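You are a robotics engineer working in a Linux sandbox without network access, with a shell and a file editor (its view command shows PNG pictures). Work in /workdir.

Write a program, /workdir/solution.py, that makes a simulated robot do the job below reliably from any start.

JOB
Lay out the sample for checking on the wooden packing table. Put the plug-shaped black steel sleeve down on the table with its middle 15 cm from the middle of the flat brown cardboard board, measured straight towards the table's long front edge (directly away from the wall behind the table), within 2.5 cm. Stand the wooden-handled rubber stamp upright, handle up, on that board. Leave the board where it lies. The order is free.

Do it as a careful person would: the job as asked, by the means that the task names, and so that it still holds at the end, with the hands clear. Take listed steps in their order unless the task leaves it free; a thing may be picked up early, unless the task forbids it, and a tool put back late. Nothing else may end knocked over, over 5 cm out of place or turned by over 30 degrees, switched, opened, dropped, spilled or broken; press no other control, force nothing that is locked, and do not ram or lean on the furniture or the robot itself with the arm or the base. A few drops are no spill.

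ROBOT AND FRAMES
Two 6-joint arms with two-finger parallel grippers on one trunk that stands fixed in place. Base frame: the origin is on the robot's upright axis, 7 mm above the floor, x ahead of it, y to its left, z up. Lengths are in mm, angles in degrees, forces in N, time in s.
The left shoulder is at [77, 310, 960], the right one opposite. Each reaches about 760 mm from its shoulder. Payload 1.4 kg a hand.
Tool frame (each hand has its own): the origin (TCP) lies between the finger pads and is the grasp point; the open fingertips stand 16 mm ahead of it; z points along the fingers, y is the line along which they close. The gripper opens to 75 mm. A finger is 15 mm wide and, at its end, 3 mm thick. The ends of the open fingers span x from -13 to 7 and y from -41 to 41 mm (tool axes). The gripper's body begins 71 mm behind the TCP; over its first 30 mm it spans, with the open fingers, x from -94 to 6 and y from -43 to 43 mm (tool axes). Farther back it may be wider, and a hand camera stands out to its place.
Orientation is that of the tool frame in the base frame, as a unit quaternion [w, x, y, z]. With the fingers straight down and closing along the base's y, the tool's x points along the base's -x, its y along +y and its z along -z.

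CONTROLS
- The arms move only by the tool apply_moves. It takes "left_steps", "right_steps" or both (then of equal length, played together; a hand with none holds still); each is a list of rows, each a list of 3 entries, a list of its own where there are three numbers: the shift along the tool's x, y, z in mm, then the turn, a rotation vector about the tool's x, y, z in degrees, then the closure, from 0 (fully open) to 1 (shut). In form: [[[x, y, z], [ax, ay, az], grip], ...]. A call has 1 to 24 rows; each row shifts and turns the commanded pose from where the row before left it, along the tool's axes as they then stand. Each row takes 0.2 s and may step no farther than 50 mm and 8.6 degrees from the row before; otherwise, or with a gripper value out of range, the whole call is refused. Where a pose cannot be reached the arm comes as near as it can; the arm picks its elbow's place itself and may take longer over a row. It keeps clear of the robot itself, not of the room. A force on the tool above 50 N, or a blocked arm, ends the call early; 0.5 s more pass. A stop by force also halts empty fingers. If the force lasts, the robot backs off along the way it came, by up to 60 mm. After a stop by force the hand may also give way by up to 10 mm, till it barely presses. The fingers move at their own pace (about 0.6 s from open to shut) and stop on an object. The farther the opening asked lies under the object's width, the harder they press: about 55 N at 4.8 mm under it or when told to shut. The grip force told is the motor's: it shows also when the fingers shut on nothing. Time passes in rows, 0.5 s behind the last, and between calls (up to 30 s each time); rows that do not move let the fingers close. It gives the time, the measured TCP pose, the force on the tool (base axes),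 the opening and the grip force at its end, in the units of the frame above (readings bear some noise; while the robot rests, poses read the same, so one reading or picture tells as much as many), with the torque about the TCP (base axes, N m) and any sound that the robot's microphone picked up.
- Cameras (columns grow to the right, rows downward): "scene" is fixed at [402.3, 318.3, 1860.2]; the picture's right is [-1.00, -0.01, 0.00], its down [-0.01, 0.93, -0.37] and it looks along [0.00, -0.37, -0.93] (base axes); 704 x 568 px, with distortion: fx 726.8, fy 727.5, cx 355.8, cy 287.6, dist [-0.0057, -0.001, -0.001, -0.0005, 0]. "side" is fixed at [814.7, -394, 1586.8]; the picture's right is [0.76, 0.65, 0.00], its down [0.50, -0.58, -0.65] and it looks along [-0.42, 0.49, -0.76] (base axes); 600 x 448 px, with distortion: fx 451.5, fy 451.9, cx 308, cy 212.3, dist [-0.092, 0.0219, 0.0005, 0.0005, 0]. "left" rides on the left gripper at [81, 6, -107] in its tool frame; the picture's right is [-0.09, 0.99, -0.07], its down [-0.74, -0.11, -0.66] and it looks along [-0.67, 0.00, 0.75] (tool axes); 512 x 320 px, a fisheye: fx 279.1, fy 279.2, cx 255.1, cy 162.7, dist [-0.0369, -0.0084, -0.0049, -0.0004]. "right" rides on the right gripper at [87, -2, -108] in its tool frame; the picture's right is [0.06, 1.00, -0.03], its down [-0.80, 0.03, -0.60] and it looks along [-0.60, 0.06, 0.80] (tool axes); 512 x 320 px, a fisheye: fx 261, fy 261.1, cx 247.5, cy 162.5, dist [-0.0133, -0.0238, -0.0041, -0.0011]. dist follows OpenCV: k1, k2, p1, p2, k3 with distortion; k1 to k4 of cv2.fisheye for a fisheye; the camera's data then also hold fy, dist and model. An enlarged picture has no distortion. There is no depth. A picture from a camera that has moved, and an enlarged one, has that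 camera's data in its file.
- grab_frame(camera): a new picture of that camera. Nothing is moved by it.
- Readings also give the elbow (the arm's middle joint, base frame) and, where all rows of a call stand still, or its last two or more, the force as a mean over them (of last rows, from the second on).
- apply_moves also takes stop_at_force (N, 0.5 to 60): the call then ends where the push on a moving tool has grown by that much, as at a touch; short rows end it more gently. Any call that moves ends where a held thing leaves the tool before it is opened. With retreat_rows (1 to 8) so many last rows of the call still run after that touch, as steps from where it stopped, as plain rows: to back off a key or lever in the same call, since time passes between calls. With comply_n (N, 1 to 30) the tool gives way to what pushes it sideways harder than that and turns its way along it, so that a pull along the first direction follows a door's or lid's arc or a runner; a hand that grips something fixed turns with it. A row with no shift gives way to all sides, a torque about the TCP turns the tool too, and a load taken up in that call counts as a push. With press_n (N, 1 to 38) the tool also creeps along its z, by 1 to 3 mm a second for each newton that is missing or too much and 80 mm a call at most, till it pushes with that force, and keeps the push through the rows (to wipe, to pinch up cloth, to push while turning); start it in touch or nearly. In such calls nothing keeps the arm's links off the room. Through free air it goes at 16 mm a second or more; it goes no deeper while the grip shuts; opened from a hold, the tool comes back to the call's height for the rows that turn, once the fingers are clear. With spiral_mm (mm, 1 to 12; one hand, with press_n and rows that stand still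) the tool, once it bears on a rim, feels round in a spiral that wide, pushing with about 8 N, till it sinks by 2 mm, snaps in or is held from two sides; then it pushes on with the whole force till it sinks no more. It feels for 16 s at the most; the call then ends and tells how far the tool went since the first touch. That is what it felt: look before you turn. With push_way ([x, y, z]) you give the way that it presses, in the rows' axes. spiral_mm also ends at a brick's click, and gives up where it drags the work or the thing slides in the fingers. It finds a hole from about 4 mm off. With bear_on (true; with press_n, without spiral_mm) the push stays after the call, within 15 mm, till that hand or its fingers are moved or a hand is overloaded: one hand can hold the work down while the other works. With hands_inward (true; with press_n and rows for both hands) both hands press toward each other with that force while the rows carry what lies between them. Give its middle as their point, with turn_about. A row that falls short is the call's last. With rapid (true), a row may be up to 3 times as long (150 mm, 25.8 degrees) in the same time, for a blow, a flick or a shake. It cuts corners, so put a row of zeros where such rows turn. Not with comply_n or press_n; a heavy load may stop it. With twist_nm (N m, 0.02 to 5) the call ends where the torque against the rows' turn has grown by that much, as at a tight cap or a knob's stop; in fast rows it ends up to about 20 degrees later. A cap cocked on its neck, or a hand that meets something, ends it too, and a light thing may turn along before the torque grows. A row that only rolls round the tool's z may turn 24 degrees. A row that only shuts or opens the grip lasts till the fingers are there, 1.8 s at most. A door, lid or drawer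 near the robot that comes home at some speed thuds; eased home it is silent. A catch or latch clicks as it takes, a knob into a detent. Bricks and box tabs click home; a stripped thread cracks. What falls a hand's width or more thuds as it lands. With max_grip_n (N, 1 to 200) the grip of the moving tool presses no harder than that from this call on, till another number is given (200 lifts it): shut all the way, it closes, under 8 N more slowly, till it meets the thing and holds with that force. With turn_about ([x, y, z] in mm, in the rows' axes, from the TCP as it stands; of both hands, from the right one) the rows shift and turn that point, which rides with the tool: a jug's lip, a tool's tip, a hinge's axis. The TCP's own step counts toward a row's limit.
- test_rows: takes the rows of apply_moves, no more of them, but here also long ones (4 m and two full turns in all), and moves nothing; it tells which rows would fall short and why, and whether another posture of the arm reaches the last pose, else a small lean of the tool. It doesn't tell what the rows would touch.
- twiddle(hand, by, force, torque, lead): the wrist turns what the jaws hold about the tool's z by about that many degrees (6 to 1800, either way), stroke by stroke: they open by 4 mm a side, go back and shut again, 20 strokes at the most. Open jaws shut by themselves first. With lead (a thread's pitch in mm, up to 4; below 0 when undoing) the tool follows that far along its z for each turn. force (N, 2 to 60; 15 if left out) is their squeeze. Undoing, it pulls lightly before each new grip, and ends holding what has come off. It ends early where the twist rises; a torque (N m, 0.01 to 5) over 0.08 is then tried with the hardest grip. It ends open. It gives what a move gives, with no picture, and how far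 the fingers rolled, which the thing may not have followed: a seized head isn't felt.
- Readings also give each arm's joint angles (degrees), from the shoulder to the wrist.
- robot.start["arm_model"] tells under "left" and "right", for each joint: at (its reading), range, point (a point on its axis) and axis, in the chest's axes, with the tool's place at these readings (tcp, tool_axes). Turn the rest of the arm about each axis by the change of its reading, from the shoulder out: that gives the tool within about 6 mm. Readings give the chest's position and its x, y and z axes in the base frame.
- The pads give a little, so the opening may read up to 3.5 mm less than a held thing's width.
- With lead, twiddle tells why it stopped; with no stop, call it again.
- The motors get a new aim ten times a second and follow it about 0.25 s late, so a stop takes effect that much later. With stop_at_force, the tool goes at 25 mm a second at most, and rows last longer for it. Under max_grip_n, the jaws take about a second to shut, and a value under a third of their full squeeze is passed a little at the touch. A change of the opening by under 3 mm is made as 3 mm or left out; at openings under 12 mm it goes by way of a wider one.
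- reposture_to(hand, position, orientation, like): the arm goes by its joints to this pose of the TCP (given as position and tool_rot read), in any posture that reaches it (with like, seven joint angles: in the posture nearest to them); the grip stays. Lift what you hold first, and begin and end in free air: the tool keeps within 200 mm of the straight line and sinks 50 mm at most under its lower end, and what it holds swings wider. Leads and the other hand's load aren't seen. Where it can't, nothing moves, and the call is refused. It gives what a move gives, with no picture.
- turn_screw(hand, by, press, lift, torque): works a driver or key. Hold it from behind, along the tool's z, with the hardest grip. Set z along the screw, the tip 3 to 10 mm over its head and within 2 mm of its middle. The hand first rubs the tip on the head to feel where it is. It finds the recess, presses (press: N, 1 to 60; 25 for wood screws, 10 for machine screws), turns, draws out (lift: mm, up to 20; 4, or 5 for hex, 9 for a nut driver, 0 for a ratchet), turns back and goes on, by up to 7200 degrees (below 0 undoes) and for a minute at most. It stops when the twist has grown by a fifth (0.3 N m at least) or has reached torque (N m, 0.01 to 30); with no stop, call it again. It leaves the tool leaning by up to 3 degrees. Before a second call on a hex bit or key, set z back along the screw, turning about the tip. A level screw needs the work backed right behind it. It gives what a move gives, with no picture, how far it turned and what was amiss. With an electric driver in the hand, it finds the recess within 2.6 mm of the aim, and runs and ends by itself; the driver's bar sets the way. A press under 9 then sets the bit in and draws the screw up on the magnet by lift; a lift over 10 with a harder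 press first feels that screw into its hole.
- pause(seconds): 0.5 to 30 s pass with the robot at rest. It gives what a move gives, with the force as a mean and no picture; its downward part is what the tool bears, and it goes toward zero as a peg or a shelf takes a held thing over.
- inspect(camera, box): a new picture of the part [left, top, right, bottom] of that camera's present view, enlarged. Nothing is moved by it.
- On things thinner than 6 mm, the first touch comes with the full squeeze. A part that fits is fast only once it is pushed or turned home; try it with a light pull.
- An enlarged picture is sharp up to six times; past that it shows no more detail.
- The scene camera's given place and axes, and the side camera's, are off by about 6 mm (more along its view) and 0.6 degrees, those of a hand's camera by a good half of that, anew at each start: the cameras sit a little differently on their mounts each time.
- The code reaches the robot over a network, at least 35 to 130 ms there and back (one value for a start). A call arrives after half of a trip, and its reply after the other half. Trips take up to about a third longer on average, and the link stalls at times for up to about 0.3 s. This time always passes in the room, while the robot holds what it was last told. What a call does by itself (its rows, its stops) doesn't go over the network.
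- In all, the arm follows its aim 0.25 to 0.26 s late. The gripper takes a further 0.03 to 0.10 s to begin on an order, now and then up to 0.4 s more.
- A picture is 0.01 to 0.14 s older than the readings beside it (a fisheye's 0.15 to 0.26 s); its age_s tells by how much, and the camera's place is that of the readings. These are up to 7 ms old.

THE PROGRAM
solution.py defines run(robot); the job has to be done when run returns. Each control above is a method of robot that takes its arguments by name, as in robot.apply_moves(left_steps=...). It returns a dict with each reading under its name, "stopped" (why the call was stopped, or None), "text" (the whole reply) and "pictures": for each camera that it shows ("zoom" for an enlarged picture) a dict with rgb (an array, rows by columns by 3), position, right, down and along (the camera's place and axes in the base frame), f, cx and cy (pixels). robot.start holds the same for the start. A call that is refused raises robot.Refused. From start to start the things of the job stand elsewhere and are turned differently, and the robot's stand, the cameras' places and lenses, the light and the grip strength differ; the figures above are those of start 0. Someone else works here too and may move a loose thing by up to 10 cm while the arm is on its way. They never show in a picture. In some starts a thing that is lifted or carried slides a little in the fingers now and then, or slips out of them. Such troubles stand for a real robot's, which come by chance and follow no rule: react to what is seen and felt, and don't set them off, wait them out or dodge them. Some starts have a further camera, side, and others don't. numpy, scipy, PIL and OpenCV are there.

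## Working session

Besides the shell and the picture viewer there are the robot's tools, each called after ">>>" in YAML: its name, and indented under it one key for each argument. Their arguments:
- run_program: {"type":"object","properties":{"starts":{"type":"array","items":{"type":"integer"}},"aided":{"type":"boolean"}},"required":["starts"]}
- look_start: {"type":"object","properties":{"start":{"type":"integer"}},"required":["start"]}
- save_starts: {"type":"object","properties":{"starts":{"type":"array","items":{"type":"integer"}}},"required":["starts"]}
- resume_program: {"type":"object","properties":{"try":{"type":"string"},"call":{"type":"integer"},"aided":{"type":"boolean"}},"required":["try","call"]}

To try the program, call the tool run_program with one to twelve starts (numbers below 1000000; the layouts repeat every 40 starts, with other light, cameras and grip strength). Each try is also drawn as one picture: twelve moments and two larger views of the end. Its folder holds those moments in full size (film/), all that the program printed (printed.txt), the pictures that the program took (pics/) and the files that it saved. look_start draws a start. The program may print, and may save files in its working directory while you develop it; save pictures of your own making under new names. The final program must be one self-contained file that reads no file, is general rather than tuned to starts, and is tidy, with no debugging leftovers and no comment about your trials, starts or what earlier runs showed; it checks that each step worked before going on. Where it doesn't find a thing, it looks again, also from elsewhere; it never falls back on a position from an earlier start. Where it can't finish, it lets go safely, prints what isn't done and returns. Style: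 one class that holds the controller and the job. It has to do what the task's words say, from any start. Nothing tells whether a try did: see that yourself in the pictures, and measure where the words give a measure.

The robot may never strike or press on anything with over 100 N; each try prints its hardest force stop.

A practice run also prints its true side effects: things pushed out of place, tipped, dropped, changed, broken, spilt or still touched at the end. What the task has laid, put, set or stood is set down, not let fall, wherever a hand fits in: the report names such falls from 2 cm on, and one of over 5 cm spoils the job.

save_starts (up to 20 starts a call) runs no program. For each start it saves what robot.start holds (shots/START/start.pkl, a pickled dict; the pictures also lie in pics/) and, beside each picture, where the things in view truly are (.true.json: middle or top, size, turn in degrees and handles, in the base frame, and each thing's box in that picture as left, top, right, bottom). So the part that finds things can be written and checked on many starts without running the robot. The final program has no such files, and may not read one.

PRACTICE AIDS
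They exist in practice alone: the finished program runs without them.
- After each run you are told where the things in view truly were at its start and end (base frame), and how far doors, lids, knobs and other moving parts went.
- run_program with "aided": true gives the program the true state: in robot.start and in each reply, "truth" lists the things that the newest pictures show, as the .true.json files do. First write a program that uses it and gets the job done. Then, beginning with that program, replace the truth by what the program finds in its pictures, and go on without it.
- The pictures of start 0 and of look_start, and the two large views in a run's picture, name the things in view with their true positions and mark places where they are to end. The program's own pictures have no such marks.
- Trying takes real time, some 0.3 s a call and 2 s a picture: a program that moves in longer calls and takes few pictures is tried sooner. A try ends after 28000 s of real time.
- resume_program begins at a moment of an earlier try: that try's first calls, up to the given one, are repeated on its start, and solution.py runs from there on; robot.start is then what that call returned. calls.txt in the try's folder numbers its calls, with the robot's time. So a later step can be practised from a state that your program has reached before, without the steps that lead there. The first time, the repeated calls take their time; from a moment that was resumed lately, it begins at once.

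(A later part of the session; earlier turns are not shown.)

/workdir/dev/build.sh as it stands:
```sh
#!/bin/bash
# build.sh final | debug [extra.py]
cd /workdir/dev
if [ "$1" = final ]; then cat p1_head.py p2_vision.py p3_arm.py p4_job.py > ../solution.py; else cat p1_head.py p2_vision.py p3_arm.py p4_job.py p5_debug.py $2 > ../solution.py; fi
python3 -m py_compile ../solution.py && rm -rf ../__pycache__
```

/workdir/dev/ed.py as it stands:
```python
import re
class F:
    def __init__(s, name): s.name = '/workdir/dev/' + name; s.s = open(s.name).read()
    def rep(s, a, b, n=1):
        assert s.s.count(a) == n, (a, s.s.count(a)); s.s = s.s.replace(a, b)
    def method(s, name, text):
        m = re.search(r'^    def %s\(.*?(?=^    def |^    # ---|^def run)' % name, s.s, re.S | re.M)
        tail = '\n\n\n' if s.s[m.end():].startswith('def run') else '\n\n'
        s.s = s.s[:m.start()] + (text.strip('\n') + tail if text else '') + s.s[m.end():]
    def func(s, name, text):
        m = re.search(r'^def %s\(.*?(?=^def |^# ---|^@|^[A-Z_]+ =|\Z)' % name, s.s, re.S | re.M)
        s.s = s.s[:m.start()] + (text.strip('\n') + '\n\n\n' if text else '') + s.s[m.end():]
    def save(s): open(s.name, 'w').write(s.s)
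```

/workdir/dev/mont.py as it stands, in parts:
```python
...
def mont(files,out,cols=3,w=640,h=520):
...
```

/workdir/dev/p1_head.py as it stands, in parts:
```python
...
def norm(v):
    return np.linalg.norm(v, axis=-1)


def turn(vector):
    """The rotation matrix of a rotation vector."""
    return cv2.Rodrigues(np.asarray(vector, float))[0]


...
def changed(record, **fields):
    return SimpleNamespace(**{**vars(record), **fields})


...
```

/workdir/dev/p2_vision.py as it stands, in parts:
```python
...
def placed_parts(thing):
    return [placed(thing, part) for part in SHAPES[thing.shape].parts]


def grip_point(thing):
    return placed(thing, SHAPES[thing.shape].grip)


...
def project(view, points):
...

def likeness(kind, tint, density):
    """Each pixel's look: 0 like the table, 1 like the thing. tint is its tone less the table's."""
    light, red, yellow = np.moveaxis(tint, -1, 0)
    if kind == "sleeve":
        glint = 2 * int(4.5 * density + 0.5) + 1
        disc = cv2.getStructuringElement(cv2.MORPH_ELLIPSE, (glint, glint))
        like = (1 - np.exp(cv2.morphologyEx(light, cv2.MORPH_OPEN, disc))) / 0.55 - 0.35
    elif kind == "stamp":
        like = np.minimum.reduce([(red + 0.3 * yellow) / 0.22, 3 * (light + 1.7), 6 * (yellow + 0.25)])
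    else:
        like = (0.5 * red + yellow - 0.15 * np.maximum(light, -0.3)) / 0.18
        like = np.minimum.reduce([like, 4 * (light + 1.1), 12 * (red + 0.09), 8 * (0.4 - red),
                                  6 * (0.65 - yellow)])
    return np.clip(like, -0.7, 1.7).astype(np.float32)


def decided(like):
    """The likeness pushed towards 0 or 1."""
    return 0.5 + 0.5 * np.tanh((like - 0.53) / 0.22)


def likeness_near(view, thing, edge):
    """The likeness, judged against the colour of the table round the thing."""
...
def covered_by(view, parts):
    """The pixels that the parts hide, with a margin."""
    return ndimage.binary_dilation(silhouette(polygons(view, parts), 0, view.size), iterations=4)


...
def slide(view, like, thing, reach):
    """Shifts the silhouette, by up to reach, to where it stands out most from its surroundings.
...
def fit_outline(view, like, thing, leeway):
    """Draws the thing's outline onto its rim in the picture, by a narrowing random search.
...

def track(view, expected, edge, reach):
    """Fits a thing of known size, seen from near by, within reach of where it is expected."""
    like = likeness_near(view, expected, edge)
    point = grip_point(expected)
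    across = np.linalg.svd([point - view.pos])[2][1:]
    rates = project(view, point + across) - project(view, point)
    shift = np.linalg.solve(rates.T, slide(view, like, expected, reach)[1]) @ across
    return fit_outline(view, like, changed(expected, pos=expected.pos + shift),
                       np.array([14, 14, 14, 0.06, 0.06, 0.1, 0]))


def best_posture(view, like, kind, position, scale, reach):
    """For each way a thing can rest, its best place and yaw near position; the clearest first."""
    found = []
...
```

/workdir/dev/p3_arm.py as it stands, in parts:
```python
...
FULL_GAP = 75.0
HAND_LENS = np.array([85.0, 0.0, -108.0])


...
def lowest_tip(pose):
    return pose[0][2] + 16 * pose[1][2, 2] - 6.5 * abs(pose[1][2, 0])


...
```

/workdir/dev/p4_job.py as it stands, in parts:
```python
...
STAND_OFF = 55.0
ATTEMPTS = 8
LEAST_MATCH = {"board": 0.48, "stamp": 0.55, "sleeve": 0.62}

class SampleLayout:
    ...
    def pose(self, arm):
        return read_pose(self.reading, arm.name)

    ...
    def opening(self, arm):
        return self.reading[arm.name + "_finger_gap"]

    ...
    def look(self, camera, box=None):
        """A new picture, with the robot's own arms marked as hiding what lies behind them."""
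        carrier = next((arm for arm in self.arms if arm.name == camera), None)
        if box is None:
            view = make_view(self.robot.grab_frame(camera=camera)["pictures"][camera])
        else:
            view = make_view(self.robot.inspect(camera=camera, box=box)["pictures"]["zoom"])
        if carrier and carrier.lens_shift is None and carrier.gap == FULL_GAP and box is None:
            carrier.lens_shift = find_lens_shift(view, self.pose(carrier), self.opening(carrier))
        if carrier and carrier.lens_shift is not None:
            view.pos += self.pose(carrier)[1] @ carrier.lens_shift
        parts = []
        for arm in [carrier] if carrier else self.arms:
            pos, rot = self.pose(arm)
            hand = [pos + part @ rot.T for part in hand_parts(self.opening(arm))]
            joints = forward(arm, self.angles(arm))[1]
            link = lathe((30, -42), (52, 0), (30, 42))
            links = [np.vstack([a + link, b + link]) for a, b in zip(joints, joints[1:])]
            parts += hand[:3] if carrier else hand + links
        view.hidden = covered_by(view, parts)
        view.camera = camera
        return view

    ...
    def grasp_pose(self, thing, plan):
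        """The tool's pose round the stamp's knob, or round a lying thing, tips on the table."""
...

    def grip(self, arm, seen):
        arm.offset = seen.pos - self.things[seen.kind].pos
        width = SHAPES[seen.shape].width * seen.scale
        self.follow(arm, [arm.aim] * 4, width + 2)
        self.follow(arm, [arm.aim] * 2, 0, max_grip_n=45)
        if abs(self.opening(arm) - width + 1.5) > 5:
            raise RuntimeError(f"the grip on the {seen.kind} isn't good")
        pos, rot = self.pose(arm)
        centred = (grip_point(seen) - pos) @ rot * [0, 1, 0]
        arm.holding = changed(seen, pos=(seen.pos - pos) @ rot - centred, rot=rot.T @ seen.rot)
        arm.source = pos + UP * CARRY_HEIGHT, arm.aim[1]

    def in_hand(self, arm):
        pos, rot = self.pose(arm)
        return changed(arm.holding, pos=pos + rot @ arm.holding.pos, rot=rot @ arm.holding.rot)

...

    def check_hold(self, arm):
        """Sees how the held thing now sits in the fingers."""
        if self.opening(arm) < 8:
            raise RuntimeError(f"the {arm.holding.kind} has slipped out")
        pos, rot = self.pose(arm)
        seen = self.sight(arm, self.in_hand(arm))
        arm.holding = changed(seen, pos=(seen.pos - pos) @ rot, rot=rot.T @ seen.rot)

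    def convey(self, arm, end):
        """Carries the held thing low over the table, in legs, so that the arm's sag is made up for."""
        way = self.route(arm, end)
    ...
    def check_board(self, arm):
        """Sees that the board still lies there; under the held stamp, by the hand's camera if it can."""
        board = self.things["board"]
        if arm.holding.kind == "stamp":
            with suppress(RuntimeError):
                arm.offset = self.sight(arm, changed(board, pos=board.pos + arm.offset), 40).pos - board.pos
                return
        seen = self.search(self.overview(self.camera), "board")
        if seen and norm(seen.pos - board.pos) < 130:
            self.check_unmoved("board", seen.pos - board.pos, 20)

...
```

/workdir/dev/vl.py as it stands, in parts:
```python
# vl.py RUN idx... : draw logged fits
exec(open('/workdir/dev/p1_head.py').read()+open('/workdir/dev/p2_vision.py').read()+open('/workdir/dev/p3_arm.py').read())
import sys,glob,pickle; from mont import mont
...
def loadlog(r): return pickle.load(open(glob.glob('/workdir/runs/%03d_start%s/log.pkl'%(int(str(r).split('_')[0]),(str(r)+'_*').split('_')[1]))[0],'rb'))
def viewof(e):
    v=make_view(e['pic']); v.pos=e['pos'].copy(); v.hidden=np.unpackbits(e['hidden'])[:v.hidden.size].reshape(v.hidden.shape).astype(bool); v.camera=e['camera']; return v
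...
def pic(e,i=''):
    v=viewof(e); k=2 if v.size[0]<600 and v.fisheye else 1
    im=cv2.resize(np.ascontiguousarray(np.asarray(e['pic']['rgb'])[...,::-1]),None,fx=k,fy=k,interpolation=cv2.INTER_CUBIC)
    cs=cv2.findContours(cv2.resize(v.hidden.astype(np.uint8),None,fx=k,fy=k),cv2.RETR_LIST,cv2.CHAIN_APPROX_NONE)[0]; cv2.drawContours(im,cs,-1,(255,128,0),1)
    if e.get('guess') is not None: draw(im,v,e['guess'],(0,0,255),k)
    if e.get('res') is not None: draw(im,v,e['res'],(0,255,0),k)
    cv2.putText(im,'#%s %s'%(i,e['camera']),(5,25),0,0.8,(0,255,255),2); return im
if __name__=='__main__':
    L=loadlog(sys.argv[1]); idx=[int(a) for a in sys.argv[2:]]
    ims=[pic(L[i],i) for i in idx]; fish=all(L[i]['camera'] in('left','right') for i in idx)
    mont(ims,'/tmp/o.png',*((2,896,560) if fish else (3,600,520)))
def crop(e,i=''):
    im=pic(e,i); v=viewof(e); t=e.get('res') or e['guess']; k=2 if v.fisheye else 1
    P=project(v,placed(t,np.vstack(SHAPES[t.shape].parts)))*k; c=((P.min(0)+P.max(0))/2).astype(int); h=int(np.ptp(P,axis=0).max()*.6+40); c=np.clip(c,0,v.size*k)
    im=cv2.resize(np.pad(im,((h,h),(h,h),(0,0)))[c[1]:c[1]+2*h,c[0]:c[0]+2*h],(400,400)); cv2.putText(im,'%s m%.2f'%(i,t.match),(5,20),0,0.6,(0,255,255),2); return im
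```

>>> run_program:
  starts: [9,8,10,12,14,15]
  aided: true

```text
start 9: the program ran to its end; ended at 423 s after 370 calls; force stops 0; side effects: none; picture: runs/011_start9/film.png
truly, at the start (base frame, mm): steel sleeve middle [689.0, -219.0, 922.0], turned 149.0 degrees; packing table top top [639.0, -503.0, 910.0], turned -129.0 degrees; rubber stamp middle [461.0, -356.0, 950.0], turned 27.0 degrees; cardboard offcut middle [606.0, -575.0, 912.0], turned 51.0 degrees; cardboard crumb middle [366.0, -592.0, 912.0], turned 56.0 degrees; cardboard crumb middle [355.0, -636.0, 912.0], turned 178.0 degrees; cardboard crumb middle [309.0, -651.0, 912.0], turned 179.0 degrees; cardboard crumb middle [190.0, -648.0, 912.0], turned 172.0 degrees; cardboard crumb middle [237.0, -672.0, 912.0], turned -141.0 degrees
truly, at the end (base frame, mm): steel sleeve middle [684.0, -234.0, 922.0], turned 174.0 degrees; packing table top top [639.0, -503.0, 910.0], turned -129.0 degrees; rubber stamp middle [616.0, -574.0, 955.0], turned 40.0 degrees; cardboard offcut middle [608.0, -576.0, 912.0], turned 51.0 degrees; cardboard crumb middle [366.0, -592.0, 912.0], turned 56.0 degrees; cardboard crumb middle [190.0, -648.0, 912.0], turned 172.0 degrees; cardboard crumb middle [355.0, -636.0, 912.0], turned 178.0 degrees; cardboard crumb middle [309.0, -651.0, 912.0], turned 179.0 degrees; cardboard crumb middle [237.0, -672.0, 912.0], turned -141.0 degrees; cardboard crumb middle [300.0, -697.0, 912.0], turned 62.0 degrees
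truly, parts that move: shop scale tare button slides from 0 (shut) to 2 (open) mm: -0 at the start, -0 to -0 on the way, -0 at the end

start 8: the program ran to its end; ended at 113 s after 99 calls; force stops 0; side effects: none; picture: runs/011_start8/film.png
truly, at the start (base frame, mm): steel sleeve middle [394.0, 148.0, 877.0], turned -164.0 degrees; packing table top top [679.0, 13.0, 865.0], turned -86.0 degrees; rubber stamp middle [469.0, -120.0, 903.0], turned 68.0 degrees; cardboard offcut middle [549.0, -81.0, 868.0], turned 94.0 degrees; cardboard crumb middle [461.0, -375.0, 867.0], turned -144.0 degrees; cardboard crumb middle [509.0, -362.0, 867.0], turned -98.0 degrees; shop scale tare button middle [513.0, 331.0, 928.0], slid to -0.0 (shut 0.0, open 2.0); cardboard crumb middle [546.0, -301.0, 867.0], turned -138.0 degrees; cardboard crumb middle [547.0, -224.0, 867.0], turned 99.0 degrees; cardboard crumb middle [569.0, -261.0, 867.0], turned -139.0 degrees; cardboard crumb middle [570.0, -338.0, 867.0], turned 106.0 degrees; shop scale middle [607.0, 449.0, 1070.0], turned -61.0 degrees; batch card middle [550.0, -563.0, 866.0], turned -107.0 degrees
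truly, at the end (base frame, mm): steel sleeve middle [400.0, -93.0, 877.0], turned 133.0 degrees; packing table top top [679.0, 13.0, 865.0], turned -86.0 degrees; rubber stamp middle [552.0, -79.0, 908.0], turned 93.0 degrees; cardboard offcut middle [549.0, -81.0, 868.0], turned 95.0 degrees; cardboard crumb middle [461.0, -375.0, 867.0], turned -144.0 degrees; shop scale tare button middle [513.0, 331.0, 928.0], slid to -0.0 (shut 0.0, open 2.0); cardboard crumb middle [509.0, -362.0, 867.0], turned -98.0 degrees; cardboard crumb middle [546.0, -301.0, 867.0], turned -138.0 degrees; cardboard crumb middle [547.0, -224.0, 867.0], turned 99.0 degrees; cardboard crumb middle [569.0, -261.0, 867.0], turned -139.0 degrees; cardboard crumb middle [570.0, -338.0, 867.0], turned 106.0 degrees; shop scale middle [607.0, 449.0, 1070.0], turned -61.0 degrees
truly, parts that move: shop scale tare button slides from 0 (shut) to 2 (open) mm: -0 at the start, -0 to -0 on the way, -0 at the end

start 10: the program ran to its end; ended at 122 s after 122 calls; force stops 0; side effects: none; picture: runs/011_start10/film.png
truly, at the start (base frame, mm): steel sleeve middle [417.0, 78.0, 853.0], turned 162.0 degrees; packing table top top [680.0, 3.0, 841.0], turned -96.0 degrees; rubber stamp middle [380.0, -51.0, 879.0], turned -169.0 degrees; cardboard offcut middle [675.0, 42.0, 844.0], turned 84.0 degrees; shop scale tare button middle [489.0, 573.0, 903.0], slid to -0.0 (shut 0.0, open 2.0); cardboard crumb middle [508.0, -207.0, 843.0], turned 89.0 degrees; cardboard crumb middle [397.0, -341.0, 843.0], turned -155.0 degrees; cardboard crumb middle [493.0, -283.0, 843.0], turned -148.0 degrees; cardboard crumb middle [446.0, -336.0, 843.0], turned -108.0 degrees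; cardboard crumb middle [523.0, -247.0, 843.0], turned -149.0 degrees; cardboard crumb middle [510.0, -323.0, 843.0], turned 95.0 degrees; shop scale middle [633.0, 532.0, 1044.0], turned -128.0 degrees
truly, at the end (base frame, mm): steel sleeve middle [529.0, 57.0, 853.0], turned 154.0 degrees; packing table top top [680.0, 3.0, 841.0], turned -96.0 degrees; rubber stamp middle [686.0, 39.0, 884.0], turned -144.0 degrees; cardboard offcut middle [675.0, 42.0, 844.0], turned 84.0 degrees; cardboard crumb middle [397.0, -341.0, 843.0], turned -155.0 degrees; cardboard crumb middle [446.0, -336.0, 843.0], turned -108.0 degrees; cardboard crumb middle [493.0, -283.0, 843.0], turned -148.0 degrees; cardboard crumb middle [510.0, -323.0, 843.0], turned 95.0 degrees; cardboard crumb middle [508.0, -207.0, 843.0], turned 89.0 degrees; cardboard crumb middle [523.0, -247.0, 843.0], turned -149.0 degrees; batch card middle [386.0, -551.0, 843.0], turned -125.0 degrees; shop scale tare button middle [489.0, 573.0, 903.0], slid to -0.0 (shut 0.0, open 2.0)
truly, parts that move: shop scale tare button slides from 0 (shut) to 2 (open) mm: -0 at the start, -0 to -0 on the way, -0 at the end

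start 12: the program ran to its end; ended at 124 s after 108 calls; force stops 0; side effects: none; picture: runs/011_start12/film.png
truly, at the start (base frame, mm): steel sleeve middle [417.0, 340.0, 933.0], turned -154.0 degrees; packing table top top [581.0, 592.0, 921.0], turned -45.0 degrees; rubber stamp middle [615.0, 135.0, 962.0], turned -144.0 degrees; cardboard offcut middle [676.0, 494.0, 923.0], turned 135.0 degrees; shop scale tare button middle [384.0, 818.0, 988.0], slid to -0.0 (shut 0.0, open 2.0); shop scale middle [297.0, 956.0, 1141.0], turned 9.0 degrees
truly, at the end (base frame, mm): steel sleeve middle [575.0, 388.0, 933.0], turned -170.0 degrees; packing table top top [581.0, 592.0, 921.0], turned -45.0 degrees; rubber stamp middle [670.0, 498.0, 967.0], turned -109.0 degrees; cardboard offcut middle [676.0, 494.0, 923.0], turned 135.0 degrees; cardboard crumb middle [638.0, 304.0, 923.0], turned 139.0 degrees
truly, parts that move: shop scale tare button slides from 0 (shut) to 2 (open) mm: -0 at the start, -0 to -0 on the way, -0 at the end

start 14: the program ran to its end; ended at 184 s after 167 calls; force stops 0; side effects: none; picture: runs/011_start14/film.png
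truly, at the start (base frame, mm): steel sleeve middle [390.0, 171.0, 846.0], turned 163.0 degrees; packing table top top [683.0, -85.0, 835.0], turned -89.0 degrees; rubber stamp middle [480.0, -250.0, 872.0], turned -72.0 degrees; cardboard offcut middle [660.0, -157.0, 837.0], turned 91.0 degrees; shop scale tare button middle [446.0, 397.0, 896.0], slid to -0.0 (shut 0.0, open 2.0); cardboard crumb middle [540.0, -311.0, 837.0], turned 96.0 degrees; cardboard crumb middle [447.0, -455.0, 837.0], turned -148.0 degrees; cardboard crumb middle [534.0, -387.0, 837.0], turned -141.0 degrees; cardboard crumb middle [559.0, -348.0, 837.0], turned -142.0 degrees; cardboard crumb middle [495.0, -445.0, 837.0], turned -101.0 degrees; shop scale middle [594.0, 406.0, 1035.0], turned -109.0 degrees; cardboard crumb middle [556.0, -424.0, 837.0], turned 102.0 degrees; batch card middle [524.0, -575.0, 836.0], turned -115.0 degrees
truly, at the end (base frame, mm): steel sleeve middle [517.0, -163.0, 847.0], turned -166.0 degrees; packing table top top [683.0, -85.0, 835.0], turned -89.0 degrees; rubber stamp middle [666.0, -153.0, 877.0], turned -90.0 degrees; cardboard offcut middle [660.0, -156.0, 837.0], turned 91.0 degrees; shop scale tare button middle [446.0, 397.0, 896.0], slid to -0.0 (shut 0.0, open 2.0); cardboard crumb middle [447.0, -455.0, 837.0], turned -148.0 degrees; cardboard crumb middle [495.0, -445.0, 837.0], turned -101.0 degrees; cardboard crumb middle [540.0, -311.0, 837.0], turned 96.0 degrees; cardboard crumb middle [534.0, -387.0, 837.0], turned -141.0 degrees; cardboard crumb middle [559.0, -348.0, 837.0], turned -142.0 degrees; cardboard crumb middle [556.0, -424.0, 837.0], turned 102.0 degrees; shop scale middle [594.0, 406.0, 1035.0], turned -109.0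 degrees
truly, parts that move: shop scale tare button slides from 0 (shut) to 2 (open) mm: -0 at the start, -0 to -0 on the way, -0 at the end

start 15: the program ran to its end; ended at 181 s after 155 calls; force stops 0; side effects: none; picture: runs/011_start15/film.png
truly, at the start (base frame, mm): steel sleeve middle [467.0, 223.0, 882.0], turned 174.0 degrees; packing table top top [674.0, 206.0, 871.0], turned -89.0 degrees; rubber stamp middle [376.0, -105.0, 909.0], turned -165.0 degrees; cardboard offcut middle [725.0, 132.0, 873.0], turned 91.0 degrees; cardboard crumb middle [428.0, -179.0, 873.0], turned -148.0 degrees; batch card middle [472.0, -381.0, 872.0], turned -48.0 degrees; cardboard crumb middle [477.0, -168.0, 873.0], turned -101.0 degrees; cardboard crumb middle [541.0, -147.0, 872.0], turned 102.0 degrees; cardboard crumb middle [518.0, -108.0, 873.0], turned -142.0 degrees; cardboard crumb middle [545.0, -69.0, 873.0], turned -142.0 degrees; cardboard crumb middle [525.0, -29.0, 872.0], turned 96.0 degrees; shop scale tare button middle [590.0, 593.0, 934.0], slid to -0.0 (shut 0.0, open 2.0); ink pad middle [761.0, -354.0, 878.0], turned -64.0 degrees
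truly, at the end (base frame, mm): steel sleeve middle [583.0, 128.0, 882.0], turned 162.0 degrees; packing table top top [674.0, 206.0, 871.0], turned -89.0 degrees; rubber stamp middle [727.0, 131.0, 914.0], turned -77.0 degrees; cardboard offcut middle [725.0, 132.0, 873.0], turned 91.0 degrees; cardboard crumb middle [428.0, -179.0, 873.0], turned -148.0 degrees; batch card middle [472.0, -381.0, 872.0], turned -48.0 degrees; cardboard crumb middle [477.0, -168.0, 873.0], turned -101.0 degrees; cardboard crumb middle [518.0, -108.0, 873.0], turned -142.0 degrees; cardboard crumb middle [541.0, -147.0, 872.0], turned 102.0 degrees; cardboard crumb middle [545.0, -69.0, 873.0], turned -142.0 degrees
truly, parts that move: shop scale tare button slides from 0 (shut) to 2 (open) mm: -0 at the start, -0 to -0 on the way, -0 at the end
```

```bash
cd /workdir/dev && python3 sm.py 11 | head -90
```

```text
== 011_start10
SURVEY c8 scene dz 2 dout -0.4 | board (1 -4) m0.65 | stamp (-2 -2) m0.88 | sleeve (-2 -1) m0.85 sl.err (-111 22) st.err (-121 286)
   c12 stamp left pitch 54 az -48 turn 25 cost 81 | .63 .67 .74 .74 .73(-3 -1 1) H.72(4 -0 -4)f26 H.84(4 -0 -4)f34 B.79(5 1 -5) H.88(4 -0 -4)f33 held #13 board FAIL T-28(1 0) foot 5 tilt 0
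S m0.55 m0.66 m0.87 sl.err (-110 20) st.err (-3 -15)
   c67 sleeve left pitch 24 az -18 turn -9 cost 25 | .76 .79 .78 T-13(1 -1) .79(4 -1 7) H.88(4 -1 5)f24 H.83(3 0 5)f24 T-25(0 -0) foot 0 tilt 2
S m0.55 m0.65 m0.89 sl.err (2 -2) st.err (-3 -15)
Done.
RESULT t 118 sleeve err 3 stamp (-2 -11) relyaw -48.0 tilt 0
== 011_start12
SURVEY c8 scene dz -8 dout -0.5 | board (-13 -2) m0.67 | stamp (-13 -4) m0.86 | sleeve (-12 -3) m0.91 sl.err (-151 -50) st.err (-215 296)
   c12 stamp left pitch 56 az -17 turn 35 cost 78 | .64 .76 .77 .72 .72 .71(-1 -3 1) H.77(4 2 -4)f23 H.76(2 2 -3)f26 B.60(-8 -9 6) H.78(1 1 -1)f13 B.55(5 -0 -2) H.78(3 2 -4)f28 B.63(-1 -3 -0) T-25(3 -0) foot 5 tilt 1
S m0.69 m0.83 m0.91 sl.err (-151 -50) st.err (5 2)
   c62 sleeve left pitch 27 az 26 turn -16 cost 27 | .78 .77 .79 T-20(1 0) .83(1 -0 6) H.90(2 1 5)f22 H.91(0 0 6)f20 T-25(4 0) foot -1 tilt 2
S m0.69 m0.82 m0.88 sl.err (6 -2) st.err (5 2)
Done.
RESULT t 123 sleeve err 5 stamp (7 1) relyaw -64.0 tilt 0
== 011_start14
SURVEY c8 scene dz 3 dout 0.1 | board (4 -2) m0.65 | stamp (3 -2) m0.91 | sleeve (3 -3) m0.92 sl.err (-121 329) st.err (-88 184)
   c12 stamp right pitch 48 az 32 turn -18 cost 52 | .74 .73 .74 .77 .79(-4 -1 1) H.82(-2 1 2)f25 H.77(-1 1 3)f31 B.60(7 8 2) H.79(-1 -0 1)f31 B.65(0 3 -2) T-26(2 -1) foot 5 tilt 2
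S m0.58 m0.67 m0.93 sl.err (-121 329) st.err (1 -8)
   c59 sleeve left pitch 42 az -17 turn -28 short 18 cost 88 | .78 .85 .89 T-21(0 0) .52(-9 -0 18) H.60(-10 -1 20)f21 H.60(-28 -1 40)f19 H.58(-27 -1 39)f2 T-9(2 -2) foot 0 tilt 1
S m0.59 m0.68 m0.88 sl.err (-20 22) st.err (1 -8)
   c120 sleeve right pitch 15 az -44 turn 61 cost 15 | .76 .69 .74 T-18(-0 -0) .73(7 -2 9) H.78(6 1 8)f24 H.81(7 1 8)f23 T-24(1 0) foot 0 tilt 3
S m0.58 m0.69 m0.86 sl.err (6 -3) st.err (1 -8)
Done.
RESULT t 182 sleeve err 8 stamp (3 -6) relyaw -1.0 tilt 0
== 011_start15
SURVEY c9 scene dz -12 dout -0.1 | board (2 7) m0.62 | stamp (-1 2) m0.78 | sleeve (-1 6) m0.89 sl.err (-111 93) st.err (-239 354)
   c13 stamp left pitch 60 az -77 turn 63 cost 107 | .64 .83 .78 .77 .75(-2 0 0) H.71(3 -0 4)f25 H.46(-7 1 15)f29 held #12 board FAIL H.52(-18 -0 25)f10 B.67(2 -7 1) H.66(-19 -1 30)f19 B.66(-5 -2 -3) T-16(4 -1) foot 4 tilt 2
S m0.61 m0.67 m0.90 sl.err (-112 93) st.err (11 31)
   c69 stamp left pitch 60 az -38 turn 25 cost 99 | .71 .72 .76 .73 .75(-3 -0 3) H.75(-0 -0 0)f32 H.80(-1 -0 1)f35 held #31 board FAIL T-34(2 -0) foot 4 tilt 1
S m0.57 m0.70 m0.90 sl.err (-111 93) st.err (-3 -4)
   c110 sleeve left pitch 30 az -6 turn -12 cost 30 | .77 .83 .84 T-21(1 0) .82(1 -1 5) H.89(2 -0 5)f25 H.88(1 0 5)f23 T-25(6 -2) foot 0 tilt 1
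S m0.57 m0.70 m0.87 sl.err (6 -3) st.err (-3 -4)
Done.
RESULT t 180 sleeve err 8 stamp (-1 -2) relyaw 12.0 tilt 0
== 011_start8
SURVEY c9 scene dz -4 dout -0.2 | board (15 -3) m0.72 | stamp (14 -2) m0.92 | sleeve (18 -4) m0.73 sl.err (-3 238) st.err (-33 83)
   c13 stamp right pitch 32 az -2 turn 25 cost 37 | .89 .75 .76 .74 .73(-1 -1 2) H.72(0 0 -2)f24 H.77(-3 -0 0)f31 held #12 board FAIL T-25(-1 -0) foot 5 tilt 0
S m0.72 m0.77 m0.84 sl.err (-5 240) st.err (1 -4)
   c52 sleeve left pitch 21 az 15 turn -63 cost 23 | .75 .75 .74 T-16(0 -0) .74(7 -1 7) H.87(4 1 8)f26 H.85(5 0 7)f20 T-21(2 -2) foot 0 tilt 3
S m0.72 m0.77 m0.90 sl.err (-0 -1) st.err (1 -4)
Done.
RESULT t 111 sleeve err 2 stamp (2 -3) relyaw -2.0 tilt 0
== 011_start9
SURVEY c10 scene dz -1 dout 0.1 | board (16 0) m0.56 | stamp (13 -1) m0.91 | sleeve (13 -1) m0.88 sl.err (197 261) st.err (75 253)
   c14 stamp right pitch 52 az -33 turn 7 cost 60 | .89 .78 .77 .80 .78(0 0 0) H.80(7 1 -3)f27
   !! stopped in row 5 (right hand): the held thing left the tool; the commanded pose is now the measured one
Trouble: stopped in row 5 (right hand): the held thing left the tool; the commanded pose is now the measured one
S m0.57 m0.87 m0.86 sl.err (196 260) st.err (22 112)
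   c42 stamp right pitch 52 az -21 turn -5 cost 56 | .86 .85 .84 .82 .85(-2 1 2) H.79(2 1 2)f25 H.85(2 1 2)f31 held #25 board FAIL T-26(3 -2) foot 5 tilt 1
S m0.53 m0.80 m0.86 sl.err (196 261) st.err (3 -8)
   c86 sleeve right pitch 48 az -7 turn -15 cost 132 | .72 .80 .89 T-21(-0 -0) sight #38 sleeve FAIL
Trouble: the sleeve isn't where it was expected
S m0.54 m0.79 m0.86 sl.err (196 262) st.err (3 -8)
   c114 sleeve right pitch 48 az -7 turn -15 cost 133 | .78 .83 .84 T-24(-1 -1) sight #47 sleeve FAIL
Trouble: the sleeve isn't where it was expected
S m0.53 m0.79 m0.86 sl.err (196 261) st.err (3 -8)
   c142 sleeve right pitch 48 az -7 turn -15 cost 133 | .79 .83 .89 T-22(-1 -0) .76(4 4 6) held #57 sleeve FAIL
Trouble: the sleeve isn't where it was expected
   T-24(0 0) foot -1 tilt 3
S m0.53 m0.79 m0.88 sl.err (193 258) st.err (2 -7)
   c186 sleeve right pitch 42 az -7 turn -15 short 18 cost 104 | .75 .80 .85 T-14(-2 -0) .58(-6 4 16) H.63(-8 0 17)f23 held #69 sleeve FAIL
Trouble: the sleeve isn't where it was expected
   T-22(-2 -0) foot -1 tilt 7
S m0.52 m0.79 m0.85 sl.err (191 252) st.err (2 -7)
   c242 sleeve right pitch 42 az -7 turn -15 short 18 cost 97 | .77 .81 .85 T-8(-1 -0) .59(-14 2 24) H.57(-6 -0 13)f23 held #81 sleeve FAIL
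Trouble: the sleeve isn't where it was expected
   T-21(-2 0) foot -1 tilt 6
  ** moved steel sleeve (681 -234 926) (685 -233 922) yaw 173.0 173.0 tilt 3
S m0.52 m0.79 m0.84 sl.err (192 248) st.err (3 -7)
   c299 sleeve right pitch 42 az -7 turn -15 short 18 cost 93 | .78 .81 .85 T-31(-1 -0) .62 T-8(-2 -0) .57 T-20(-0 1) .57(-11 1 15) held #94 sleeve FAIL
Trouble: the sleeve isn't where it was expected
   T-20(1 -0) foot -1 tilt 4
S m0.53 m0.79 m0.88 sl.err (191 246) st.err (2 -7)
Not in place: sleeve
RESULT t 421 sleeve err 314 stamp (7 -5) relyaw -11.0 tilt 0
```

```bash
cd /workdir/dev && cat > vm.py <<'EOF'
# vm.py 7_2:18 19 7_0:3 : whole hand pictures, small
exec(open('/workdir/dev/vl.py').read().replace("__name__=='__main__'","False"))
ims=[]
for a in sys.argv[1:]:
    if ':' in a: r,a=a.split(':'); L=loadlog(r)
    im=pic(L[int(a)],r+':'+a); ims.append(im[:480,140:900].copy()); cv2.putText(ims[-1],r+':'+a,(5,470),0,0.9,(0,255,255),2)
mont(ims,'/tmp/o.png',3,600,380)
EOF
python3 vm.py 11_9:37 38 57 68 69 11_14:22 23 24 11_15:10 11 13 15
```

```text
(no output)
```

View /tmp/o.png

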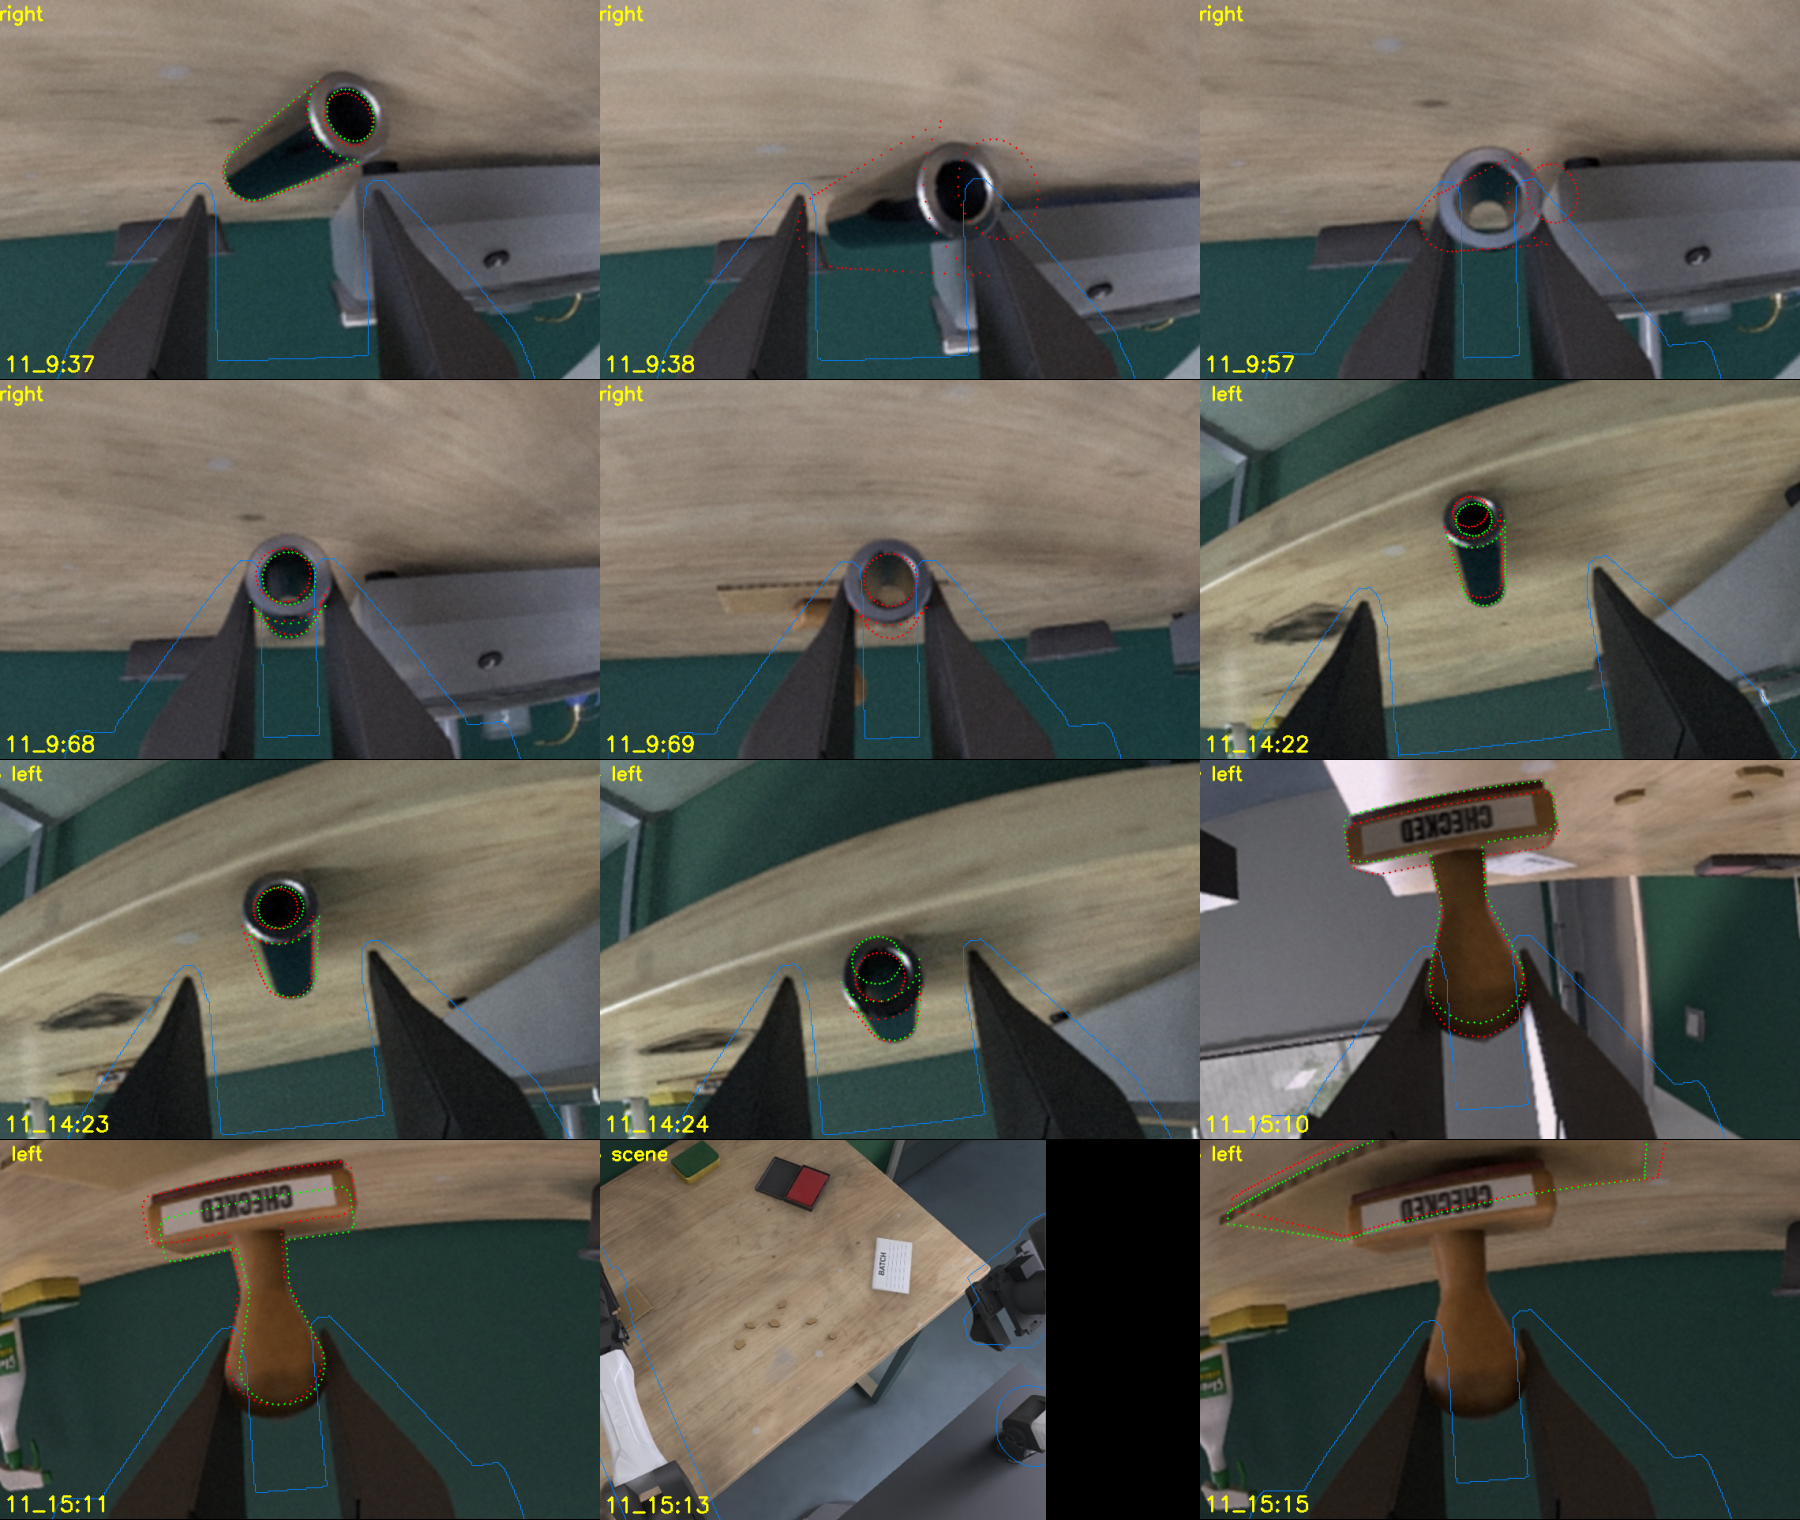

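```bash
cd /workdir/dev && python3 - <<'EOF'
from ed import F
f = F('p2_vision.py')
f.func('likeness', '''
def likeness(kind, tint, density):
    """Each pixel's look: 0 like the table, 1 like the thing. tint is its tone less the table's.

    The glint along the sleeve and the label on the stamp are filled in from their surroundings.
    """
    def filled(like, radius):
        disc = cv2.getStructuringElement(cv2.MORPH_ELLIPSE, (2 * int(radius * density + 0.5) + 1,) * 2)
        return cv2.morphologyEx(like, cv2.MORPH_CLOSE, disc)

    light, red, yellow = np.moveaxis(tint, -1, 0)
    if kind == "sleeve":
        like = filled((1 - np.exp(light)) / 0.55 - 0.35, 4.5)
    elif kind == "stamp":
        like = np.minimum.reduce([(red + 0.3 * yellow) / 0.22, 3 * (light + 1.7), 6 * (yellow + 0.25)])
        like = np.where(like < -0.1, filled(like, 6), like)
    else:
        like = (0.5 * red + yellow - 0.15 * np.maximum(light, -0.3)) / 0.18
        like = np.minimum.reduce([like, 4 * (light + 1.1), 12 * (red + 0.09), 8 * (0.4 - red),
                                  6 * (0.65 - yellow)])
    return np.clip(like, -0.7, 1.7).astype(np.float32)
''')
f.func('track', '''
def track(view, expected, edge, reach):
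    """Fits a thing of known size, seen from near by, within reach of where it is expected."""
    like = likeness_near(view, expected, edge)
    point = grip_point(expected)
    across = np.linalg.svd([point - view.pos])[2][1:]
    rates = project(view, point + across) - project(view, point)
    shift = np.linalg.solve(rates.T, slide(view, like, expected, reach)[1]) @ across
    leeway = np.array([4 + reach / 5] * 3 + [0.06, 0.06, 0.1, 0])
    stayed, slid = (fit_outline(view, like, changed(expected, pos=pos), leeway)
                    for pos in (expected.pos, expected.pos + shift))
    return slid if slid.match > stayed.match + 0.02 else stayed
''')
f.save()
EOF
cat > t15.py <<'EOF'
# re-track logged hand sightings, chaining own results
exec(open('/workdir/dev/vl.py').read().replace("__name__=='__main__'","False"))
import time
kind=sys.argv[1]; A=[]; t0=time.time()
for r in sys.argv[2:]:
    L=loadlog(r); line=r+' '
    for i,e in enumerate(L[:45]):
        if e.get('op')!='sight' or e['guess'].kind!=kind: continue
        t=track(viewof(e),e['guess'],e['edge'],(e['args'] or [25])[0]); o=e['res']
        A.append([o.match if o else .4,t.match])
        if not o or abs(t.match-o.match)>.04 or norm(t.pos-o.pos)>4: line+='#%d %.2f>%.2f j%.0f>%.0f '%(i,o.match if o else 0,t.match,norm(o.pos-e['guess'].pos) if o else 0,norm(t.pos-e['guess'].pos))
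    print(line)
print(np.mean(A,0),len(A),'%.2fs each'%((time.time()-t0)/len(A)))
EOF
R="9_2 10_1 10_4 11_8 11_9 11_10 11_12 11_14 11_15"; python3 t15.py stamp $R & python3 t15.py sleeve $R > /tmp/b.txt; wait; cat /tmp/b.txt
```

```text
9_2 
10_1 
10_4 
11_8 #11 0.77>0.82 j3>3 
11_9 #7 0.78>0.84 j4>5 #9 0.80>0.76 j2>1 
11_10 #6 0.74>0.69 j2>4 #7 0.74>0.65 j1>1 #8 0.73>0.65 j0>1 
11_12 #4 0.64>0.73 j14>15 #6 0.77>0.73 j3>2 #8 0.72>0.67 j2>2 #10 0.77>0.81 j2>2 #11 0.76>0.85 j1>1 #13 0.78>0.73 j1>1 #15 0.78>0.85 j1>1 
11_14 #4 0.74>0.81 j11>11 #5 0.73>0.85 j10>10 #6 0.74>0.85 j3>3 #8 0.79>0.83 j1>0 
11_15 #6 0.83>0.74 j4>4 #7 0.78>0.65 j3>3 #8 0.77>0.66 j1>1 #9 0.75>0.66 j1>1 #11 0.46>0.76 j13>4 #14 0.52>0.72 j16>12 #16 0.66>0.69 j12>14 #24 0.71>0.82 j7>7 
[0.78 0.79] 86 0.09s each
9_2 
10_1 
10_4 
11_8 
11_9 #38 0.00>0.51 j0>20 
11_10 
11_12 
11_14 #26 0.60>0.54 j27>4 
11_15 
[0.79 0.8 ] 66 0.07s each
```

```bash
cd /workdir/dev && cat > vt.py <<'EOF'
# vt.py 7_2:18 19 : re-track and show fit + likeness
exec(open('/workdir/dev/vl.py').read().replace("__name__=='__main__'","False"))
ims=[];lk=[]
for a in sys.argv[1:]:
    if ':' in a: r,a=a.split(':'); L=loadlog(r)
    e=L[int(a)]; v=viewof(e); e['res']=track(v,e['guess'],e['edge'],(e['args'] or [25])[0]); g=e['guess']; e['guess']=None
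    ims.append(crop(e,r+':'+a)); like=likeness_near(v,g,e['edge']); e2=dict(e,pic=dict(e['pic'],rgb=np.dstack([((like+.7)/2.4*255).astype(np.uint8)]*3))); lk.append(crop(e2))
mont(ims+lk,'/tmp/o.png',len(ims),360,360)
EOF
python3 vt.py 11_10:7 11_15:7 11 11_12:8 11_8:8
```

```text
(no output)
```

View /tmp/o.png

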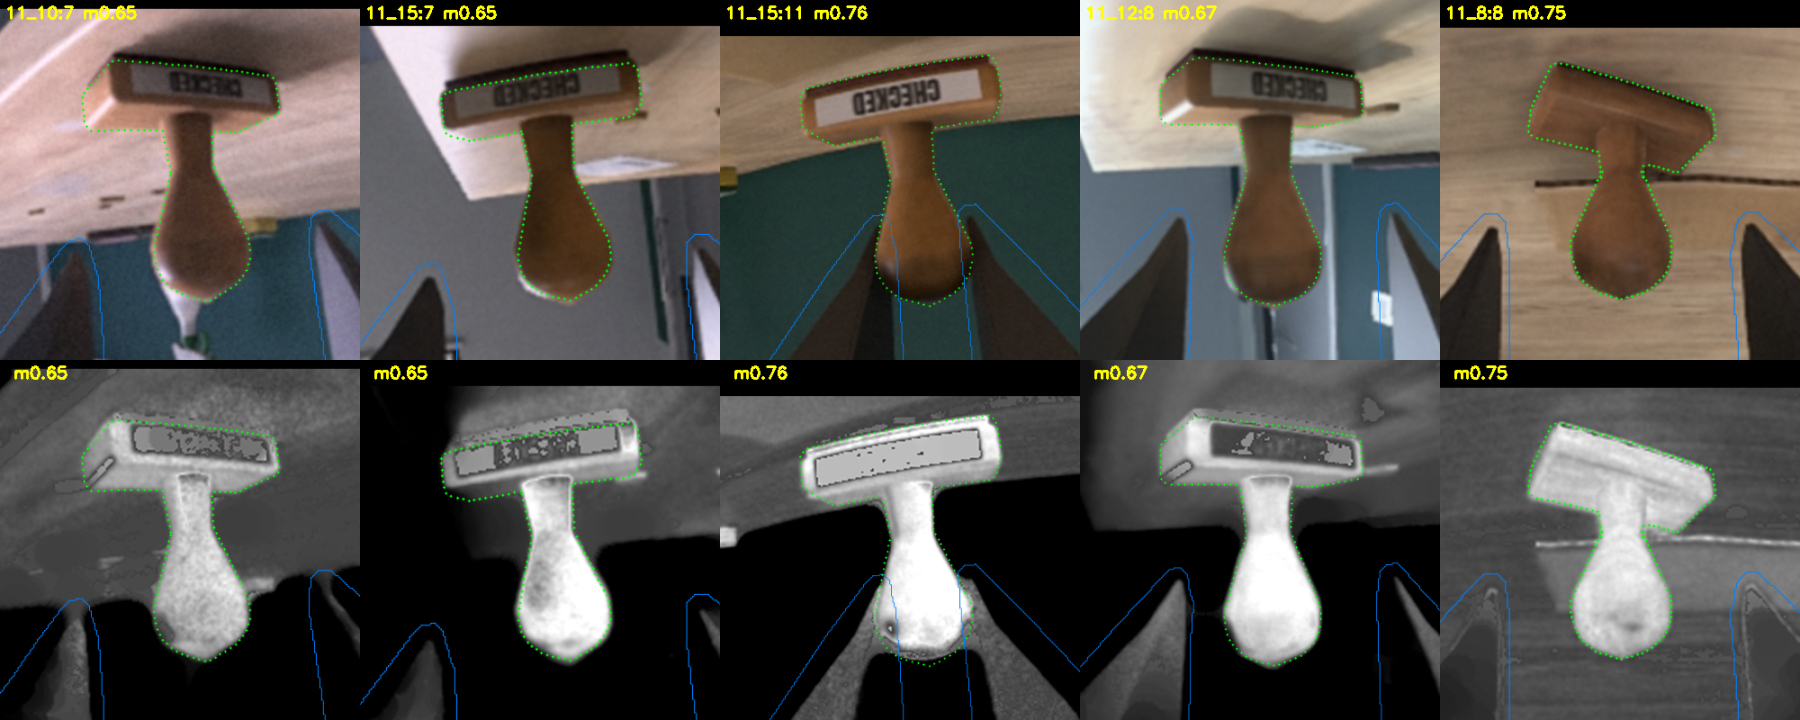

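```bash
cd /workdir/dev && python3 - <<'EOF'
from ed import F
f = F('p4_job.py')
f.method('sight', '''
    def sight(self, arm, expected, reach=25, least=0.45):
        """Where the hand's camera sees the thing, in the frame of that arm's readings."""
        view = self.look(arm.name)
        if expected.kind == "board":
            view.hidden |= covered_by(view, placed_parts(self.in_hand(arm)))
        thing = track(view, expected, self.edge, reach)
        if thing.match < least:
            raise RuntimeError(f"the {expected.kind} isn't where it was expected")
        return thing
''')
f.rep('''            pos, rot = self.pose(arm)
            ray = grip_point(seen) - pos - rot @ HAND_LENS
            seen.pos = seen.pos + ray * (lowest_tip((pos, rot)) - seen.pos[2]) / ray[2]
            seen = self.sight(arm, seen)
            miss = (self.grasp_pose(seen, plan)[0] - pos) @ seen.rot
''', '''            with suppress(RuntimeError):
                seen = self.sight(arm, seen, 15, CLEAR_MATCH)
            miss = (self.grasp_pose(seen, plan)[0] - self.pose(arm)[0]) @ seen.rot
''')
f.rep('''LEAST_MATCH = {''', '''CLEAR_MATCH = 0.64
LEAST_MATCH = {''')
f.rep('''        centred = (grip_point(seen) - pos) @ rot * [0, 1, 0]
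        arm.holding = changed(seen, pos=(seen.pos - pos) @ rot - centred, rot=rot.T @ seen.rot)
''', '''        arm.holding = held = changed(seen, pos=np.zeros(3), rot=rot.T @ seen.rot)
        if held.kind == "sleeve":
            held.rot = turn(np.cross(held.rot[:, 0], held.rot[:, 0] * [1, 0, 1])) @ held.rot
        held.pos = (grip_point(seen) - pos) @ rot * [1, 0, 1] - grip_point(held)
''')
f.rep('''    def grip(self, arm, seen):
''', '''    def grip(self, arm, seen):
        """Shuts the fingers, which centres the thing between them and squares the sleeve to them."""
''')
f.method('check_hold', '''
    def check_hold(self, arm):
        """Feels that the thing is still held and, if the picture is clear, sees how it now sits."""
        if self.opening(arm) < 8:
            raise RuntimeError(f"the {arm.holding.kind} has slipped out")
        pos, rot = self.pose(arm)
        with suppress(RuntimeError):
            seen = self.sight(arm, self.in_hand(arm), 20, CLEAR_MATCH)
            arm.holding = changed(seen, pos=(seen.pos - pos) @ rot, rot=rot.T @ seen.rot)
''')
f.rep("ATTEMPTS = 8", "ATTEMPTS = 10")
f.save()
f = F('p3_arm.py'); f.rep("HAND_LENS = np.array([85.0, 0.0, -108.0])\n", ""); f.save()
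EOF
./build.sh debug
```

```text
(no output)
```

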